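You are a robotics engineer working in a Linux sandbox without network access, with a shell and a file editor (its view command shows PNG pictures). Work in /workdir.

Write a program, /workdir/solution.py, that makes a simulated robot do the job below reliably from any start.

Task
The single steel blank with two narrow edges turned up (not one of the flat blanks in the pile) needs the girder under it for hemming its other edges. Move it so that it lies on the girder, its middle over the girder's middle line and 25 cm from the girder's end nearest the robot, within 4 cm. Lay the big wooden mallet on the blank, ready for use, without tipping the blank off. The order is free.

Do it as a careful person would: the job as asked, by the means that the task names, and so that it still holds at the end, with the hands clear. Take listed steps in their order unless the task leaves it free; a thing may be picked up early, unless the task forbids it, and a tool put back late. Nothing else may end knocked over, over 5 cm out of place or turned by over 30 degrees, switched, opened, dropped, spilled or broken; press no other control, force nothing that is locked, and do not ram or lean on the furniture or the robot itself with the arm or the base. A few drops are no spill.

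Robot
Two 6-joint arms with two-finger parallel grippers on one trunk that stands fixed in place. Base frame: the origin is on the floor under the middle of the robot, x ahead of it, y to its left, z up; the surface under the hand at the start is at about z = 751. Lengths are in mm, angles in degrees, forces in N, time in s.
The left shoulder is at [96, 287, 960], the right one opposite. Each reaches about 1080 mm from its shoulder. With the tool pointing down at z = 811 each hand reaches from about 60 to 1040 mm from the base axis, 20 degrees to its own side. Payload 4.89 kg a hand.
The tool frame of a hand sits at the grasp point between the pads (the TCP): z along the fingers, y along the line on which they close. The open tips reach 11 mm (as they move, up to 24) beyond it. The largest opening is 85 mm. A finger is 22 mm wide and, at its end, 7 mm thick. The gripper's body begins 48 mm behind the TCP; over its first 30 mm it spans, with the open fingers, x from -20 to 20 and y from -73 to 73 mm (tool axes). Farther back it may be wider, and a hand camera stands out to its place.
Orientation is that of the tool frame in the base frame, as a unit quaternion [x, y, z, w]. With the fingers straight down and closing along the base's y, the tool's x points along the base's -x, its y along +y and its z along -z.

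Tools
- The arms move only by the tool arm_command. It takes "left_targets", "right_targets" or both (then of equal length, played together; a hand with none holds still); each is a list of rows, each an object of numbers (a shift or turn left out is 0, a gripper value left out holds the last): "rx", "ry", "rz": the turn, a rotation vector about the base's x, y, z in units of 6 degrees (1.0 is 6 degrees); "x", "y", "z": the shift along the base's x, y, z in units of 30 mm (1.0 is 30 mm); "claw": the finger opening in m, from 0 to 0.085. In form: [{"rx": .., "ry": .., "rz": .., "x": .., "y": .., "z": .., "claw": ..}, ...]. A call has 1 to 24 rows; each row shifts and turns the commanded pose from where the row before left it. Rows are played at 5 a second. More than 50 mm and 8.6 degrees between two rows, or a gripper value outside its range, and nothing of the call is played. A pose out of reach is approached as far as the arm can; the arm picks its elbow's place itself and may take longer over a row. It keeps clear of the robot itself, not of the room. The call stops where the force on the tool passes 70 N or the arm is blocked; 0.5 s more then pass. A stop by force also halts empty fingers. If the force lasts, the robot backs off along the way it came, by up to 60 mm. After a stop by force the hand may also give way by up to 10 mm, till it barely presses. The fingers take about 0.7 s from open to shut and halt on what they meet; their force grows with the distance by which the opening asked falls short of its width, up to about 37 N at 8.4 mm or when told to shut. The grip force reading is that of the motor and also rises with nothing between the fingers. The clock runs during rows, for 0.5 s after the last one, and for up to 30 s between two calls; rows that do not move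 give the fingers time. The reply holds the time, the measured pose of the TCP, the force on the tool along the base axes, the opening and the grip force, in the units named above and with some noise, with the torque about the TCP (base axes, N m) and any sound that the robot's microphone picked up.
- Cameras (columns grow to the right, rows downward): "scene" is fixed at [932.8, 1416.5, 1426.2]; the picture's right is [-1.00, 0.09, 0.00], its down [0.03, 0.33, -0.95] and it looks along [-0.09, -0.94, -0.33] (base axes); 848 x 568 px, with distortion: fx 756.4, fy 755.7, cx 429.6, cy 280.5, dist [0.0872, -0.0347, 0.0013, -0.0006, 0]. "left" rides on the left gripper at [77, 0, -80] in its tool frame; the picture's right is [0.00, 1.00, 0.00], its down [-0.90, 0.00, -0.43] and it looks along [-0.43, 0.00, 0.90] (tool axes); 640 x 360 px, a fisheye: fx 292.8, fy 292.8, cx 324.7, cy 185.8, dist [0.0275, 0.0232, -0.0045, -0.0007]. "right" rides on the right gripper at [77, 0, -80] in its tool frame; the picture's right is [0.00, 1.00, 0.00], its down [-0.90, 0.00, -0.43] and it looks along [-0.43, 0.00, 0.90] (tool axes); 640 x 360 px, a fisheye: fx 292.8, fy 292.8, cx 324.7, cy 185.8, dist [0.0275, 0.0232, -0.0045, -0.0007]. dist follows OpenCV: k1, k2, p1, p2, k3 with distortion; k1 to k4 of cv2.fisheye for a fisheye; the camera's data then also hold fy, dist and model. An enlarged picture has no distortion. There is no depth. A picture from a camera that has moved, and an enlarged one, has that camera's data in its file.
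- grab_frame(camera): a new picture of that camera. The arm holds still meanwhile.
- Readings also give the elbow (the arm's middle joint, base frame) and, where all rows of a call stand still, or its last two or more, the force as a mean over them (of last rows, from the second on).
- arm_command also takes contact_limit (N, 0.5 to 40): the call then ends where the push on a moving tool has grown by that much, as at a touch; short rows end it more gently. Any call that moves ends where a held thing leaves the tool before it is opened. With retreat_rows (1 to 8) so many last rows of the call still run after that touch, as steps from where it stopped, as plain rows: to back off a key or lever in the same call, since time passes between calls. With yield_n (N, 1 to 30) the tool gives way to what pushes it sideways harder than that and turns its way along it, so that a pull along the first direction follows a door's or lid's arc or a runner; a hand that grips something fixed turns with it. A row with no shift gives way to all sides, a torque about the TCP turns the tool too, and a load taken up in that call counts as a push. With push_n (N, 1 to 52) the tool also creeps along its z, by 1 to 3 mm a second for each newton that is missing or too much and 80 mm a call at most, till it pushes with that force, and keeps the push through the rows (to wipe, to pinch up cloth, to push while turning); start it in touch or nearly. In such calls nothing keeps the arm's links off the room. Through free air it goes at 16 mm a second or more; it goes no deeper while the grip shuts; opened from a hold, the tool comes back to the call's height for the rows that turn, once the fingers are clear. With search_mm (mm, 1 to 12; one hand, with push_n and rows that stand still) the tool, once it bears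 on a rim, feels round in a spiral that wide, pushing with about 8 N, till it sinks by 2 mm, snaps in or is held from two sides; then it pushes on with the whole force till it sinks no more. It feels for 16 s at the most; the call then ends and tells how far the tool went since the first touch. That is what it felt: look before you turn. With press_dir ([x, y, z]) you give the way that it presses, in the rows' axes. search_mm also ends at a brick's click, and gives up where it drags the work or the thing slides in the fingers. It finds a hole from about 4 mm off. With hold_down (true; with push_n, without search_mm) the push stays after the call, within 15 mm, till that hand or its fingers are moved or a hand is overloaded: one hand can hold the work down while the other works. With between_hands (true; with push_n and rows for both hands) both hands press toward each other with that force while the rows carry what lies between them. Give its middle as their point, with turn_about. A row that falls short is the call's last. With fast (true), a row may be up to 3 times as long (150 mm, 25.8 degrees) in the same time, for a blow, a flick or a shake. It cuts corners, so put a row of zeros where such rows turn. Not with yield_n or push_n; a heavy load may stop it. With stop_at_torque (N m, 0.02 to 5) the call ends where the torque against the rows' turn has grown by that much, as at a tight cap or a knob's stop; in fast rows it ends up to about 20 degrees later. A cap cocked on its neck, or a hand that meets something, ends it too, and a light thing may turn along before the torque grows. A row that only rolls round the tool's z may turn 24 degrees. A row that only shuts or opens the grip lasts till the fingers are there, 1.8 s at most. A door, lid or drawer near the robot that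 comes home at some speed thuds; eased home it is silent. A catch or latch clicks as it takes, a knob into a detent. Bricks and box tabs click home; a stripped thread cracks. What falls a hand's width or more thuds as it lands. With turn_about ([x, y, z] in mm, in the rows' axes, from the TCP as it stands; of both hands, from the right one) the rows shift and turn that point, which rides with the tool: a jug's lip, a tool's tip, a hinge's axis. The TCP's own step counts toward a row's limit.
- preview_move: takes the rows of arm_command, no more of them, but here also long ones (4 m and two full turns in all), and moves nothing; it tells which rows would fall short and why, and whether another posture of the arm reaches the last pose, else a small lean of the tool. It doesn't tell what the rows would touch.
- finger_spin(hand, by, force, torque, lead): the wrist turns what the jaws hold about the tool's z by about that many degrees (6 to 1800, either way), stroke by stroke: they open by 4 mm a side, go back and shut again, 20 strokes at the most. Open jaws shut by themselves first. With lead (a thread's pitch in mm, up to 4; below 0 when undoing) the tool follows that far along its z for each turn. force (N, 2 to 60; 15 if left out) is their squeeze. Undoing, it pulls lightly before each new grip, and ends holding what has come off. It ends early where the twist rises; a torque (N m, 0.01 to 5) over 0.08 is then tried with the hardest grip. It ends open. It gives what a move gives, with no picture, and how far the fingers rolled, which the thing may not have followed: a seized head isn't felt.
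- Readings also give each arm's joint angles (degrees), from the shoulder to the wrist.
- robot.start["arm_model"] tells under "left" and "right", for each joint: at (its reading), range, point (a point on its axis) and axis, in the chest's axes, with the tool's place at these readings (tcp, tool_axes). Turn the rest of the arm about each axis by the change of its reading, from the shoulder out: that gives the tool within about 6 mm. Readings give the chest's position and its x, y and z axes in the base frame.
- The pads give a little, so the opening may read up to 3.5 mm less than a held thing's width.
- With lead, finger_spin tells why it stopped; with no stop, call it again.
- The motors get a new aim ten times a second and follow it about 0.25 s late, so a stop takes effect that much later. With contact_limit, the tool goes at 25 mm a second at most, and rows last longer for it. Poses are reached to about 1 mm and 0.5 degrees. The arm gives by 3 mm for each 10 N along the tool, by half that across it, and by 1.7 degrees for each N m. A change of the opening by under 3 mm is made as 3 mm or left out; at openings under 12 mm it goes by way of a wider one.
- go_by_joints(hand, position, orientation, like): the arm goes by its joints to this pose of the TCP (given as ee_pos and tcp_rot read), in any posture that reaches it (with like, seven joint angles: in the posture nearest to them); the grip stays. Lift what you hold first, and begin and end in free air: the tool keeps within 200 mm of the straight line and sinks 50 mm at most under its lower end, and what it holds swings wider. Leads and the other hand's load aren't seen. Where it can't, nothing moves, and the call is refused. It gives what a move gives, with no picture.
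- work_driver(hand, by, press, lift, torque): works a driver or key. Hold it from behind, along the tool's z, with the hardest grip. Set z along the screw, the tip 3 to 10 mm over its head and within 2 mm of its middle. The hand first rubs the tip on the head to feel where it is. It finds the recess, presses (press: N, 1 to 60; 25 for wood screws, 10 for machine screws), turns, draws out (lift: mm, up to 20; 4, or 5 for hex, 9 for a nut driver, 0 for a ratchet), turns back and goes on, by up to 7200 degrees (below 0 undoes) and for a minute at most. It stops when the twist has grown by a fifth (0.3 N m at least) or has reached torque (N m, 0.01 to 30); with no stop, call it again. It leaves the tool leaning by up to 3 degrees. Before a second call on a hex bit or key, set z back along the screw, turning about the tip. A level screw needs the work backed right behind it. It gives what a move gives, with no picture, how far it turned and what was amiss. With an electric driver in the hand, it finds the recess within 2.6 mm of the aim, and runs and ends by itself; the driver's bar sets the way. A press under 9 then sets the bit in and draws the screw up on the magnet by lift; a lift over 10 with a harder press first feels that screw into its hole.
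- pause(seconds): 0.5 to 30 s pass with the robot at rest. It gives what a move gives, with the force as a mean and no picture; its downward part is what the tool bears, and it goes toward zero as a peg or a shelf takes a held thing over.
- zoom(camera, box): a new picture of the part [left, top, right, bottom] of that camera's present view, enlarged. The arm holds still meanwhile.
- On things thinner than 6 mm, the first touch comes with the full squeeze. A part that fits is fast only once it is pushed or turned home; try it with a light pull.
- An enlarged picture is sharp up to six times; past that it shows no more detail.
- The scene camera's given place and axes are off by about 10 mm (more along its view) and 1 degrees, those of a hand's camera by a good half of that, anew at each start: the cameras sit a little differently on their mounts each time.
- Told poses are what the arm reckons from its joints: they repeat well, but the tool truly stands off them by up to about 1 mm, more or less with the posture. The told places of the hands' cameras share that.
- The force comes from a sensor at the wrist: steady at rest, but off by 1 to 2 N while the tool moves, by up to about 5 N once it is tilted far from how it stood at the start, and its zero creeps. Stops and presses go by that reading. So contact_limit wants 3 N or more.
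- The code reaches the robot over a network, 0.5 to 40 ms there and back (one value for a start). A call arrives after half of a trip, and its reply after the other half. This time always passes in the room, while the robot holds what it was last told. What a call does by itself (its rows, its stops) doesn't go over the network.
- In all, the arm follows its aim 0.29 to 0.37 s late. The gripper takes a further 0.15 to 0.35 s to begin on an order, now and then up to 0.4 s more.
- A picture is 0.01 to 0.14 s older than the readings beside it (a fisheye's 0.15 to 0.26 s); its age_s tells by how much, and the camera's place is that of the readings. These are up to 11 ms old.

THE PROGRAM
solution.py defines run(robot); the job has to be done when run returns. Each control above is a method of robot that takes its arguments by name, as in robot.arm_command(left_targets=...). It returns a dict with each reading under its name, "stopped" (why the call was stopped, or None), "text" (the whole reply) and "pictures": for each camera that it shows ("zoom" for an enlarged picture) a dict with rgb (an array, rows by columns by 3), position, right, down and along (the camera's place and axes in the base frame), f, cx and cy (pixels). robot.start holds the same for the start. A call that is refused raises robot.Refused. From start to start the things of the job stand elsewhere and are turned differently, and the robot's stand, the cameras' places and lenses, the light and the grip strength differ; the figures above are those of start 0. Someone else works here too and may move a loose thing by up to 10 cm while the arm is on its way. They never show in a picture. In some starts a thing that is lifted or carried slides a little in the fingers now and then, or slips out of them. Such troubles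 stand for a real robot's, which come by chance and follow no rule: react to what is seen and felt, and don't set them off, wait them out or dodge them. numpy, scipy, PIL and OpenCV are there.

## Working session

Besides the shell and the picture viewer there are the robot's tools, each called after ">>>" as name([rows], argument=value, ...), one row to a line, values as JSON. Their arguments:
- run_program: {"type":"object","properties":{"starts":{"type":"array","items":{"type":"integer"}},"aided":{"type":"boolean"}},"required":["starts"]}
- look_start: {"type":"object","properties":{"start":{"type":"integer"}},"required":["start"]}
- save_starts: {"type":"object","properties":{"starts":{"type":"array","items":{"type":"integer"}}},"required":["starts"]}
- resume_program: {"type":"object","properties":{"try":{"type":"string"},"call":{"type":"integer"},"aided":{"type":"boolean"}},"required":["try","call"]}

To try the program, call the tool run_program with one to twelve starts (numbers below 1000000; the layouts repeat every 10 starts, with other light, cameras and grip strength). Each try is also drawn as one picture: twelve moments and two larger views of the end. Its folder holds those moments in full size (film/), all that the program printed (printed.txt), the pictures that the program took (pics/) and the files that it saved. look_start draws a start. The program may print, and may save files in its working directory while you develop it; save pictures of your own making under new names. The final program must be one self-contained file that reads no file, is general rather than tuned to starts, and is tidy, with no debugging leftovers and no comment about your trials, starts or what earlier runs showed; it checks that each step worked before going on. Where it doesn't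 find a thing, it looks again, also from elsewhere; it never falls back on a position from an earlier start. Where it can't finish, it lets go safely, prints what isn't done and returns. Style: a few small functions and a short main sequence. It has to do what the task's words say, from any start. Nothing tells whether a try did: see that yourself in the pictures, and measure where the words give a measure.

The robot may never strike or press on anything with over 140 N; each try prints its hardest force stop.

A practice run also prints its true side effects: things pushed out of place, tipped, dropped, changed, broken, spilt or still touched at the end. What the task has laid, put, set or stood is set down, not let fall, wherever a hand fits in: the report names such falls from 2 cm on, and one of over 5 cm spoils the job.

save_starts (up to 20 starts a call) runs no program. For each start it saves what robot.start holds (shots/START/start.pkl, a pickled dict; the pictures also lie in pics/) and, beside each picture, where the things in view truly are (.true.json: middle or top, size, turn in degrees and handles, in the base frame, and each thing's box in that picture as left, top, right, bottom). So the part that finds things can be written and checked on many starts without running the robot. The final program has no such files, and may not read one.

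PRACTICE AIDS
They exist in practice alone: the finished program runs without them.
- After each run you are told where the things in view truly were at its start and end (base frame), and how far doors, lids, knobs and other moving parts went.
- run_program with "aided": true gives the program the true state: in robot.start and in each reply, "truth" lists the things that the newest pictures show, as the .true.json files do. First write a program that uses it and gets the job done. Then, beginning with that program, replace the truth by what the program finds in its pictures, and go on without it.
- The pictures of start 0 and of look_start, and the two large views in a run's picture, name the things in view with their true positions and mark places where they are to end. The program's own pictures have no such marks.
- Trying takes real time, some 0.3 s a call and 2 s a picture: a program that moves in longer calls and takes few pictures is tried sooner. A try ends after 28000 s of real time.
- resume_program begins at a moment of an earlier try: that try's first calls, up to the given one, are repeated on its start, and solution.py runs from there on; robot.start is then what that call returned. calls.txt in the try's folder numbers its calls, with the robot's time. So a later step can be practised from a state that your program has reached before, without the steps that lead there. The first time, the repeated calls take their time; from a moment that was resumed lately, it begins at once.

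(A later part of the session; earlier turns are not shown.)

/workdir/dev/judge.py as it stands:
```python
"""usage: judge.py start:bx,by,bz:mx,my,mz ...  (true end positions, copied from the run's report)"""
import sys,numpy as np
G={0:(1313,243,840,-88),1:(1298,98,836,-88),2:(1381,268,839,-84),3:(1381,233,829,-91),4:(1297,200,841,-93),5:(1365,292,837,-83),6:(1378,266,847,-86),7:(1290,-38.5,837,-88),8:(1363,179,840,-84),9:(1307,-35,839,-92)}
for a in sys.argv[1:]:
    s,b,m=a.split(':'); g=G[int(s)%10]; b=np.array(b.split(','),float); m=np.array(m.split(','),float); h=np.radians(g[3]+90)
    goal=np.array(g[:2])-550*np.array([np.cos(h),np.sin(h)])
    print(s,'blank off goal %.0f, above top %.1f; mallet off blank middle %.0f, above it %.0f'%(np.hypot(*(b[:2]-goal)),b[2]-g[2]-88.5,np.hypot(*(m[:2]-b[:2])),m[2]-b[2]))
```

>>> run_program(starts=[2310,3421,4532,5643,6754,7865,8976,9087,10198,11209])

```text
start 2310: the program ran to its end; ended at 287 s after 125 calls; force stops 0; side effects: none; picture: runs/019_start2310/film.png
truly, at the start (base frame, mm): half-hemmed blank middle [982.0, 394.0, 932.0], turned -84.0 degrees; steel girder middle [1313.0, 243.0, 840.0], turned -88.0 degrees; wooden mallet middle [533.0, -301.0, 783.0], turned 1.0 degrees; lock end hem of the half-hemmed blank middle [763.0, 372.0, 932.0], turned to -0.0 degrees (shut 0.0, open 90.0); lock end flange of the half-hemmed blank middle [792.0, 375.0, 932.0], turned to -0.0 degrees (shut 0.0, open 90.0)
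truly, at the end (base frame, mm): half-hemmed blank middle [767.0, 207.0, 929.0], turned -94.0 degrees; steel girder middle [1313.0, 243.0, 840.0], turned -88.0 degrees; wooden mallet middle [753.0, 205.0, 962.0], turned 2.0 degrees; lock end hem of the half-hemmed blank middle [547.0, 224.0, 929.0], turned to -0.0 degrees (shut 0.0, open 90.0); lock end flange of the half-hemmed blank middle [576.0, 221.0, 929.0], turned to -0.1 degrees (shut 0.0, open 90.0)
truly, parts that move: lock end hem of the half-hemmed blank turns from 0 (shut) to 90 (open) degrees: -0 at the start, -0 to -0 on the way, -0 at the end; lock end flange of the half-hemmed blank turns from 0 (shut) to 90 (open) degrees: -0 at the start, -0.1 to -0 on the way, -0.1 at the end; left side flange of the half-hemmed blank turns from 0 (shut) to 90 (open) degrees: -0 at the start, -0 to -0 on the way, -0 at the end; left side hem of the half-hemmed blank turns from 0 (shut) to 90 (open) degrees: 138 at the start, 138 to 138 on the way, 138 at the end; right side flange of the half-hemmed blank turns from 0 (shut) to 90 (open) degrees: 0 at the start, 0 to 0 on the way, -0 at the end; right side hem of the half-hemmed blank turns from 0 (shut) to 90 (open) degrees: 62 at the start, 62 to 62 on the way, 62 at the end; lock end flange of the first blank turns from 0 (shut) to 90 (open) degrees: 0 at the start, 0 to 0 on the way, 0 at the end; lock end hem of the sixth blank turns from 0 (shut) to 90 (open) degrees: 0 at the start, 0 to 0 on the way, 0 at the end
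The blank lies in its place.
The mallet lies on it.

start 3421: the program ran to its end; ended at 223 s after 99 calls; force stops 0; side effects: none; picture: runs/019_start3421/film.png
truly, at the start (base frame, mm): half-hemmed blank middle [969.0, 251.0, 929.0], turned -85.0 degrees; steel girder middle [1298.0, 98.0, 836.0], turned -88.0 degrees; wooden mallet middle [696.0, -613.0, 778.0], turned 110.0 degrees; lock end hem of the half-hemmed blank middle [749.0, 231.0, 929.0], turned to -0.0 degrees (shut 0.0, open 90.0); lock end flange of the half-hemmed blank middle [778.0, 234.0, 929.0], turned to -0.0 degrees (shut 0.0, open 90.0)
truly, at the end (base frame, mm): half-hemmed blank middle [746.0, 71.0, 925.0], turned -95.0 degrees; steel girder middle [1298.0, 98.0, 836.0], turned -88.0 degrees; wooden mallet middle [750.0, 84.0, 956.0], turned 2.0 degrees
truly, parts that move: lock end hem of the half-hemmed blank turns from 0 (shut) to 90 (open) degrees: -0 at the start, -0 to -0 on the way, 0 at the end; lock end flange of the half-hemmed blank turns from 0 (shut) to 90 (open) degrees: -0 at the start, -0.2 to -0 on the way, -0.2 at the end; right side flange of the half-hemmed blank turns from 0 (shut) to 90 (open) degrees: 0 at the start, 0 to 0 on the way, -0 at the end; left side hem of the half-hemmed blank turns from 0 (shut) to 90 (open) degrees: 138 at the start, 138 to 138 on the way, 138 at the end; left side flange of the half-hemmed blank turns from 0 (shut) to 90 (open) degrees: -0 at the start, -0 to -0 on the way, -0 at the end; lock end hem of the first blank turns from 0 (shut) to 90 (open) degrees: 0 at the start, 0 to 0 on the way, 0 at the end; lock end flange of the first blank turns from 0 (shut) to 90 (open) degrees: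 0 at the start, 0 to 0 on the way, 0 at the end; lock end hem of the sixth blank turns from 0 (shut) to 90 (open) degrees: 0 at the start, 0 to 0 on the way, 0 at the end
The blank lies in its place.
The mallet lies on it.

start 4532: the program ran to its end; ended at 306 s after 128 calls; force stops 0; side effects: none; picture: runs/019_start4532/film.png
truly, at the start (base frame, mm): half-hemmed blank middle [1042.0, 397.0, 932.0], turned -81.0 degrees; steel girder middle [1381.0, 268.0, 839.0], turned -84.0 degrees; wooden mallet middle [922.0, -281.0, 783.0], turned -156.0 degrees; lock end hem of the half-hemmed blank middle [824.0, 361.0, 932.0], turned to -0.0 degrees (shut 0.0, open 90.0); lock end flange of the half-hemmed blank middle [853.0, 366.0, 932.0], turned to -0.0 degrees (shut 0.0, open 90.0)
truly, at the end (base frame, mm): half-hemmed blank middle [840.0, 207.0, 928.0], turned -91.0 degrees; steel girder middle [1381.0, 268.0, 839.0], turned -84.0 degrees; wooden mallet middle [846.0, 213.0, 961.0], turned 6.0 degrees
truly, parts that move: lock end hem of the half-hemmed blank turns from 0 (shut) to 90 (open) degrees: -0 at the start, -0 to -0 on the way, 0 at the end; lock end flange of the half-hemmed blank turns from 0 (shut) to 90 (open) degrees: -0 at the start, -0.2 to -0 on the way, -0.2 at the end; right side flange of the half-hemmed blank turns from 0 (shut) to 90 (open) degrees: 0 at the start, 0 to 0 on the way, -0 at the end; right side hem of the half-hemmed blank turns from 0 (shut) to 90 (open) degrees: 62 at the start, 62 to 62 on the way, 62 at the end; left side flange of the half-hemmed blank turns from 0 (shut) to 90 (open) degrees: -0 at the start, -0 to -0 on the way, -0 at the end; left side hem of the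 half-hemmed blank turns from 0 (shut) to 90 (open) degrees: 138 at the start, 138 to 138 on the way, 138 at the end; lock end hem of the first blank turns from 0 (shut) to 90 (open) degrees: 0 at the start, 0 to 0 on the way, 0 at the end; lock end flange of the first blank turns from 0 (shut) to 90 (open) degrees: 0 at the start, 0 to 0 on the way, 0 at the end
The blank lies in its place.
The mallet lies on it.

start 5643: the program ran to its end; ended at 289 s after 126 calls; force stops 0; side effects: none; picture: runs/019_start5643/film.png
truly, at the start (base frame, mm): half-hemmed blank middle [1062.0, 406.0, 916.0], turned -88.0 degrees; steel girder middle [1381.0, 233.0, 829.0], turned -91.0 degrees; wooden mallet middle [616.0, -394.0, 771.0], turned 44.0 degrees; lock end hem of the half-hemmed blank middle [842.0, 400.0, 916.0], turned to 0.0 degrees (shut 0.0, open 90.0); lock end flange of the half-hemmed blank middle [871.0, 400.0, 916.0], turned to 0.0 degrees (shut 0.0, open 90.0)
truly, at the end (base frame, mm): half-hemmed blank middle [838.0, 238.0, 918.0], turned -100.0 degrees; steel girder middle [1381.0, 233.0, 829.0], turned -91.0 degrees; wooden mallet middle [830.0, 248.0, 949.0], turned -2.0 degrees; lock end hem of the half-hemmed blank middle [620.0, 274.0, 918.0], turned to -0.0 degrees (shut 0.0, open 90.0); lock end flange of the half-hemmed blank middle [649.0, 270.0, 918.0], turned to -0.2 degrees (shut 0.0, open 90.0)
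truly, parts that move: lock end hem of the half-hemmed blank turns from 0 (shut) to 90 (open) degrees: 0 at the start, 0 to 0 on the way, -0 at the end; lock end flange of the half-hemmed blank turns from 0 (shut) to 90 (open) degrees: 0 at the start, -0.2 to 0 on the way, -0.2 at the end; left side flange of the half-hemmed blank turns from 0 (shut) to 90 (open) degrees: -0 at the start, -0 to -0 on the way, -0 at the end; left side hem of the half-hemmed blank turns from 0 (shut) to 90 (open) degrees: 138 at the start, 138 to 138 on the way, 138 at the end; lock end flange of the first blank turns from 0 (shut) to 90 (open) degrees: 0 at the start, 0 to 0 on the way, 0 at the end; lock end hem of the sixth blank turns from 0 (shut) to 90 (open) degrees: 0 at the start, 0 to 0 on the way, 0 at the end; right side flange of the half-hemmed blank turns from 0 (shut) to 90 (open) degrees: -0 at the start, -0 to -0 on the way, -0 at the end; right side hem of the half-hemmed blank turns from 0 (shut) to 90 (open) degrees: 62 at the start, 62 to 62 on the way, 62 at the end
The blank lies in its place.
The mallet lies on it.

start 6754: the program ran to its end; ended at 296 s after 126 calls; force stops 0; side effects: none; picture: runs/019_start6754/film.png
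truly, at the start (base frame, mm): half-hemmed blank middle [982.0, 381.0, 926.0], turned -90.0 degrees; steel girder middle [1297.0, 200.0, 841.0], turned -93.0 degrees; wooden mallet middle [692.0, -350.0, 782.0], turned -179.0 degrees; ball-pein hammer middle [721.0, -49.0, 764.0], turned 0.0 degrees; lock end hem of the half-hemmed blank middle [761.0, 380.0, 926.0], turned to 0.0 degrees (shut 0.0, open 90.0)
truly, at the end (base frame, mm): half-hemmed blank middle [751.0, 219.0, 930.0], turned -100.0 degrees; steel girder middle [1297.0, 200.0, 841.0], turned -93.0 degrees; wooden mallet middle [742.0, 225.0, 960.0], turned -3.0 degrees; lock end hem of the half-hemmed blank middle [534.0, 257.0, 930.0], turned to 0.0 degrees (shut 0.0, open 90.0); lock end flange of the half-hemmed blank middle [562.0, 252.0, 930.0], turned to -0.2 degrees (shut 0.0, open 90.0)
truly, parts that move: lock end hem of the half-hemmed blank turns from 0 (shut) to 90 (open) degrees: 0 at the start, 0 to 0 on the way, 0 at the end; lock end flange of the half-hemmed blank turns from 0 (shut) to 90 (open) degrees: 0 at the start, -0.2 to 0 on the way, -0.2 at the end; left side flange of the half-hemmed blank turns from 0 (shut) to 90 (open) degrees: -0 at the start, -0 to -0 on the way, -0 at the end; left side hem of the half-hemmed blank turns from 0 (shut) to 90 (open) degrees: 138 at the start, 138 to 138 on the way, 138 at the end; right side flange of the half-hemmed blank turns from 0 (shut) to 90 (open) degrees: -0 at the start, -0 to -0 on the way, -0 at the end; right side hem of the half-hemmed blank turns from 0 (shut) to 90 (open) degrees: 62 at the start, 62 to 62 on the way, 62 at the end; lock end hem of the first blank turns from 0 (shut) to 90 (open) degrees: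 0 at the start, 0 to 0 on the way, 0 at the end; lock end flange of the first blank turns from 0 (shut) to 90 (open) degrees: 0 at the start, 0 to 0 on the way, 0 at the end
The blank lies in its place.
The mallet lies on it.

start 7865: the program ran to its end; ended at 287 s after 126 calls; force stops 0; side effects: none; picture: runs/019_start7865/film.png
truly, at the start (base frame, mm): half-hemmed blank middle [1025.0, 419.0, 926.0], turned -80.0 degrees; steel girder middle [1365.0, 292.0, 837.0], turned -83.0 degrees; wooden mallet middle [599.0, -368.0, 780.0], turned 19.0 degrees; lock end hem of the half-hemmed blank middle [808.0, 382.0, 926.0], turned to 0.0 degrees (shut 0.0, open 90.0); lock end flange of the half-hemmed blank middle [836.0, 387.0, 926.0], turned to 0.0 degrees (shut 0.0, open 90.0)
truly, at the end (base frame, mm): half-hemmed blank middle [826.0, 225.0, 926.0], turned -90.0 degrees; steel girder middle [1365.0, 292.0, 837.0], turned -83.0 degrees; wooden mallet middle [817.0, 226.0, 958.0], turned 7.0 degrees; lock end hem of the half-hemmed blank middle [605.0, 227.0, 926.0], turned to -0.0 degrees (shut 0.0, open 90.0)
truly, parts that move: lock end hem of the half-hemmed blank turns from 0 (shut) to 90 (open) degrees: 0 at the start, 0 to 0 on the way, -0 at the end; lock end flange of the half-hemmed blank turns from 0 (shut) to 90 (open) degrees: 0 at the start, -0.2 to 0 on the way, -0.2 at the end; left side flange of the half-hemmed blank turns from 0 (shut) to 90 (open) degrees: -0 at the start, -0 to -0 on the way, -0 at the end; left side hem of the half-hemmed blank turns from 0 (shut) to 90 (open) degrees: 138 at the start, 138 to 138 on the way, 138 at the end; lock end hem of the first blank turns from 0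 (shut) to 90 (open) degrees: 0 at the start, 0 to 0 on the way, 0 at the end; lock end flange of the first blank turns from 0 (shut) to 90 (open) degrees: 0 at the start, 0 to 0 on the way, 0 at the end; lock end hem of the sixth blank turns from 0 (shut) to 90 (open) degrees: 0 at the start, 0 to 0 on the way, 0 at the end; right side flange of the half-hemmed blank turns from 0 (shut) to 90 (open) degrees: -0 at the start, -0 to -0 on the way, -0 at the end
The blank lies in its place.
The mallet lies on it.

start 8976: the program ran to its end; ended at 293 s after 125 calls; force stops 0; side effects: none; picture: runs/019_start8976/film.png
truly, at the start (base frame, mm): half-hemmed blank middle [1045.0, 410.0, 932.0], turned -83.0 degrees; steel girder middle [1378.0, 266.0, 847.0], turned -86.0 degrees; wooden mallet middle [832.0, -399.0, 790.0], turned 160.0 degrees; lock end hem of the half-hemmed blank middle [825.0, 384.0, 932.0], turned to 0.0 degrees (shut 0.0, open 90.0); lock end flange of the half-hemmed blank middle [854.0, 387.0, 932.0], turned to 0.0 degrees (shut 0.0, open 90.0)
truly, at the end (base frame, mm): half-hemmed blank middle [828.0, 227.0, 936.0], turned -93.0 degrees; steel girder middle [1378.0, 266.0, 847.0], turned -86.0 degrees; wooden mallet middle [825.0, 233.0, 969.0], turned 3.0 degrees; lock end hem of the half-hemmed blank middle [607.0, 240.0, 936.0], turned to 0.0 degrees (shut 0.0, open 90.0); lock end flange of the half-hemmed blank middle [637.0, 239.0, 936.0], turned to -0.2 degrees (shut 0.0, open 90.0)
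truly, parts that move: lock end hem of the half-hemmed blank turns from 0 (shut) to 90 (open) degrees: 0 at the start, 0 to 0 on the way, 0 at the end; lock end flange of the half-hemmed blank turns from 0 (shut) to 90 (open) degrees: 0 at the start, -0.2 to 0 on the way, -0.2 at the end; right side flange of the half-hemmed blank turns from 0 (shut) to 90 (open) degrees: -0 at the start, -0 to -0 on the way, -0 at the end; left side flange of the half-hemmed blank turns from 0 (shut) to 90 (open) degrees: -0 at the start, -0 to -0 on the way, -0 at the end; left side hem of the half-hemmed blank turns from 0 (shut) to 90 (open) degrees: 138 at the start, 138 to 138 on the way, 138 at the end; lock end hem of the first blank turns from 0 (shut) to 90 (open) degrees: 0 at the start, 0 to 0 on the way, 0 at the end; lock end flange of the first blank turns from 0 (shut) to 90 (open) degrees: 0 at the start, 0 to 0 on the way, 0 at the end; lock end hem of the sixth blank turns from 0 (shut) to 90 (open) degrees: 0 at the start, 0 to 0 on the way, 0 at the end
The blank lies in its place.
The mallet lies on it.

start 9087: the program ran to its end; ended at 302 s after 126 calls; force stops 0; side effects: none; picture: runs/019_start9087/film.png
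truly, at the start (base frame, mm): half-hemmed blank middle [962.0, 116.0, 924.0], turned -85.0 degrees; steel girder middle [1290.0, -39.0, 837.0], turned -88.0 degrees; wooden mallet middle [743.0, -546.0, 781.0], turned 161.0 degrees; lock end hem of the half-hemmed blank middle [742.0, 96.0, 924.0], turned to 0.0 degrees (shut 0.0, open 90.0); lock end flange of the half-hemmed blank middle [771.0, 99.0, 924.0], turned to 0.0 degrees (shut 0.0, open 90.0)
truly, at the end (base frame, mm): half-hemmed blank middle [739.0, -62.0, 926.0], turned -95.0 degrees; steel girder middle [1290.0, -39.0, 837.0], turned -88.0 degrees; wooden mallet middle [761.0, -66.0, 959.0], turned -177.0 degrees
truly, parts that move: lock end hem of the half-hemmed blank turns from 0 (shut) to 90 (open) degrees: 0 at the start, 0 to 0 on the way, 0 at the end; lock end flange of the half-hemmed blank turns from 0 (shut) to 90 (open) degrees: 0 at the start, -0.2 to 0 on the way, -0.1 at the end; right side hem of the half-hemmed blank turns from 0 (shut) to 90 (open) degrees: 62 at the start, 62 to 62 on the way, 62 at the end; left side hem of the half-hemmed blank turns from 0 (shut) to 90 (open) degrees: 138 at the start, 138 to 138 on the way, 138 at the end; left side flange of the half-hemmed blank turns from 0 (shut) to 90 (open) degrees: -0 at the start, -0 to -0 on the way, -0 at the end; lock end hem of the sixth blank turns from 0 (shut) to 90 (open) degrees: 0 at the start, 0 to 0 on the way, 0 at the end; lock end hem of the fifth blank turns from 0 (shut) to 90 (open) degrees: 0 at the start, 0 to 0 on the way, 0 at the end; lock end flange of the sixth blank turns from 0 (shut) to 90 (open) degrees: 0 at the start, 0 to 0 on the way, 0 at the end
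The blank lies in its place.
The mallet lies on it.

start 10198: the program ran to its end; ended at 289 s after 126 calls; force stops 0; side effects: none; picture: runs/019_start10198/film.png
truly, at the start (base frame, mm): half-hemmed blank middle [1024.0, 309.0, 928.0], turned -81.0 degrees; steel girder middle [1363.0, 179.0, 840.0], turned -84.0 degrees; wooden mallet middle [816.0, -375.0, 784.0], turned 171.0 degrees; lock end hem of the half-hemmed blank middle [806.0, 273.0, 928.0], turned to 0.0 degrees (shut 0.0, open 90.0); lock end flange of the half-hemmed blank middle [835.0, 277.0, 928.0], turned to 0.0 degrees (shut 0.0, open 90.0)
truly, at the end (base frame, mm): half-hemmed blank middle [819.0, 111.0, 929.0], turned -90.0 degrees; steel girder middle [1363.0, 179.0, 840.0], turned -84.0 degrees; wooden mallet middle [809.0, 116.0, 962.0], turned 6.0 degrees
truly, parts that move: lock end hem of the half-hemmed blank turns from 0 (shut) to 90 (open) degrees: 0 at the start, 0 to 0 on the way, 0 at the end; lock end flange of the half-hemmed blank turns from 0 (shut) to 90 (open) degrees: 0 at the start, -0.2 to 0 on the way, -0.2 at the end; left side hem of the half-hemmed blank turns from 0 (shut) to 90 (open) degrees: 138 at the start, 138 to 138 on the way, 138 at the end; left side flange of the half-hemmed blank turns from 0 (shut) to 90 (open) degrees: -0 at the start, -0 to -0 on the way, -0 at the end; lock end hem of the first blank turns from 0 (shut) to 90 (open) degrees: 0 at the start, 0 to 0 on the way, 0 at the end; lock end flange of the first blank turns from 0 (shut) to 90 (open) degrees: 0 at the start, 0 to 0 on the way, 0 at the end; lock end hem of the sixth blank turns from 0 (shut) to 90 (open) degrees: 0 at the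 start, 0 to 0 on the way, 0 at the end; right side flange of the half-hemmed blank turns from 0 (shut) to 90 (open) degrees: -0 at the start, -0 to -0 on the way, -0 at the end
The blank lies in its place.
The mallet lies on it.

start 11209: the program ran to its end; ended at 232 s after 99 calls; force stops 0; side effects: none; picture: runs/019_start11209/film.png
truly, at the start (base frame, mm): half-hemmed blank middle [988.0, 210.0, 942.0], turned -90.0 degrees; steel girder middle [1307.0, -35.0, 839.0], turned -92.0 degrees; wooden mallet middle [629.0, -546.0, 783.0], turned 44.0 degrees; lock end hem of the half-hemmed blank middle [767.0, 209.0, 942.0], turned to -0.0 degrees (shut 0.0, open 90.0); lock end flange of the half-hemmed blank middle [796.0, 209.0, 942.0], turned to -0.0 degrees (shut 0.0, open 90.0)
truly, at the end (base frame, mm): half-hemmed blank middle [758.0, -16.0, 928.0], turned -99.0 degrees; steel girder middle [1307.0, -35.0, 839.0], turned -92.0 degrees; wooden mallet middle [750.0, -15.0, 961.0], turned -2.0 degrees
truly, parts that move: lock end hem of the half-hemmed blank turns from 0 (shut) to 90 (open) degrees: -0 at the start, -0 to -0 on the way, -0 at the end; lock end flange of the half-hemmed blank turns from 0 (shut) to 90 (open) degrees: -0 at the start, -0.2 to -0 on the way, -0.1 at the end; left side hem of the half-hemmed blank turns from 0 (shut) to 90 (open) degrees: 138 at the start, 138 to 138 on the way, 138 at the end; left side flange of the half-hemmed blank turns from 0 (shut) to 90 (open) degrees: -0 at the start, -0 to -0 on the way, -0 at the end; lock end hem of the sixth blank turns from 0 (shut) to 90 (open) degrees: 0 at the start, 0 to 0 on the way, 0 at the end; lock end hem of the fifth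 blank turns from 0 (shut) to 90 (open) degrees: 0 at the start, 0 to 0 on the way, 0 at the end; lock end hem of the first blank turns from 0 (shut) to 90 (open) degrees: 0 at the start, 0 to 0 on the way, 0 at the end; lock end flange of the first blank turns from 0 (shut) to 90 (open) degrees: 0 at the start, 0 to 0 on the way, 0 at the end
The blank lies in its place.
The mallet lies on it.
```

```bash
cd /workdir; python3 dev/judge.py 2310:767,207,929:753,205,962 3421:746,71,925:750,84,956 4532:840,207,928:846,213,961 5643:838,238,918:830,248,949 6754:751,219,930:742,225,960 7865:826,225,926:817,226,958 8976:828,227,936:825,233,969 9087:739,-62,926:761,-66,959 10198:819,111,929:809,116,962 11209:758,-16,928:750,-15,961; cmp solution.py dev/main.py && echo same; grep -nE 'open\(|pickle|truth|imwrite|start [0-9]' solution.py
```

```text
2310 blank off goal 17, above top 0.5; mallet off blank middle 14, above it 33
3421 blank off goal 8, above top 0.5; mallet off blank middle 14, above it 31
4532 blank off goal 7, above top 0.5; mallet off blank middle 8, above it 33
5643 blank off goal 8, above top 0.5; mallet off blank middle 13, above it 31
6754 blank off goal 10, above top 0.5; mallet off blank middle 11, above it 30
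7865 blank off goal 7, above top 0.5; mallet off blank middle 9, above it 32
8976 blank off goal 1, above top 0.5; mallet off blank middle 7, above it 33
9087 blank off goal 5, above top 0.5; mallet off blank middle 22, above it 33
10198 blank off goal 11, above top 0.5; mallet off blank middle 11, above it 33
11209 blank off goal 1, above top 0.5; mallet off blank middle 8, above it 33
same
```

View /workdir/runs/019_start9087/film.png

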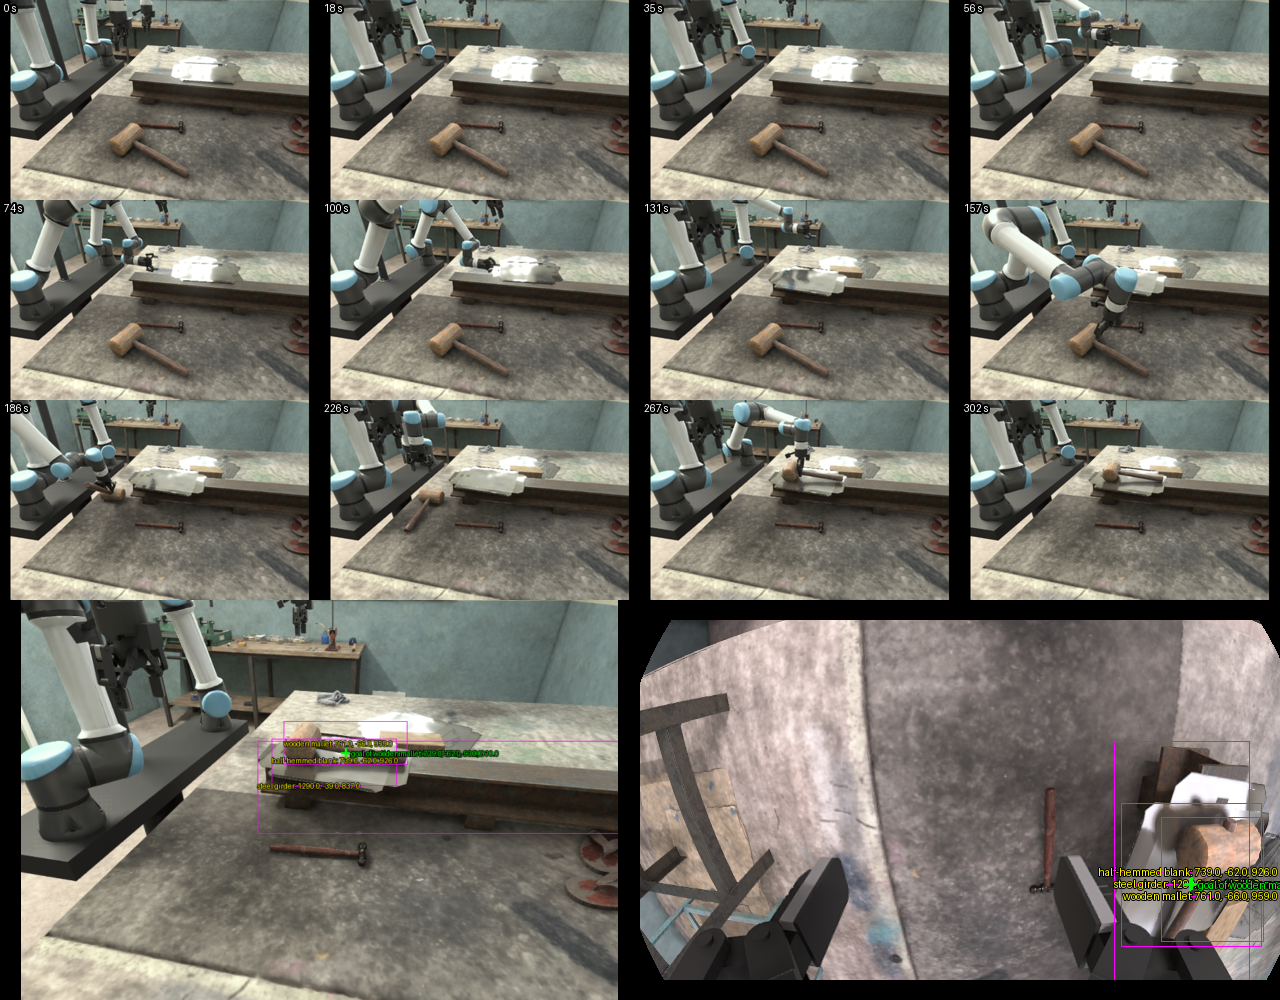

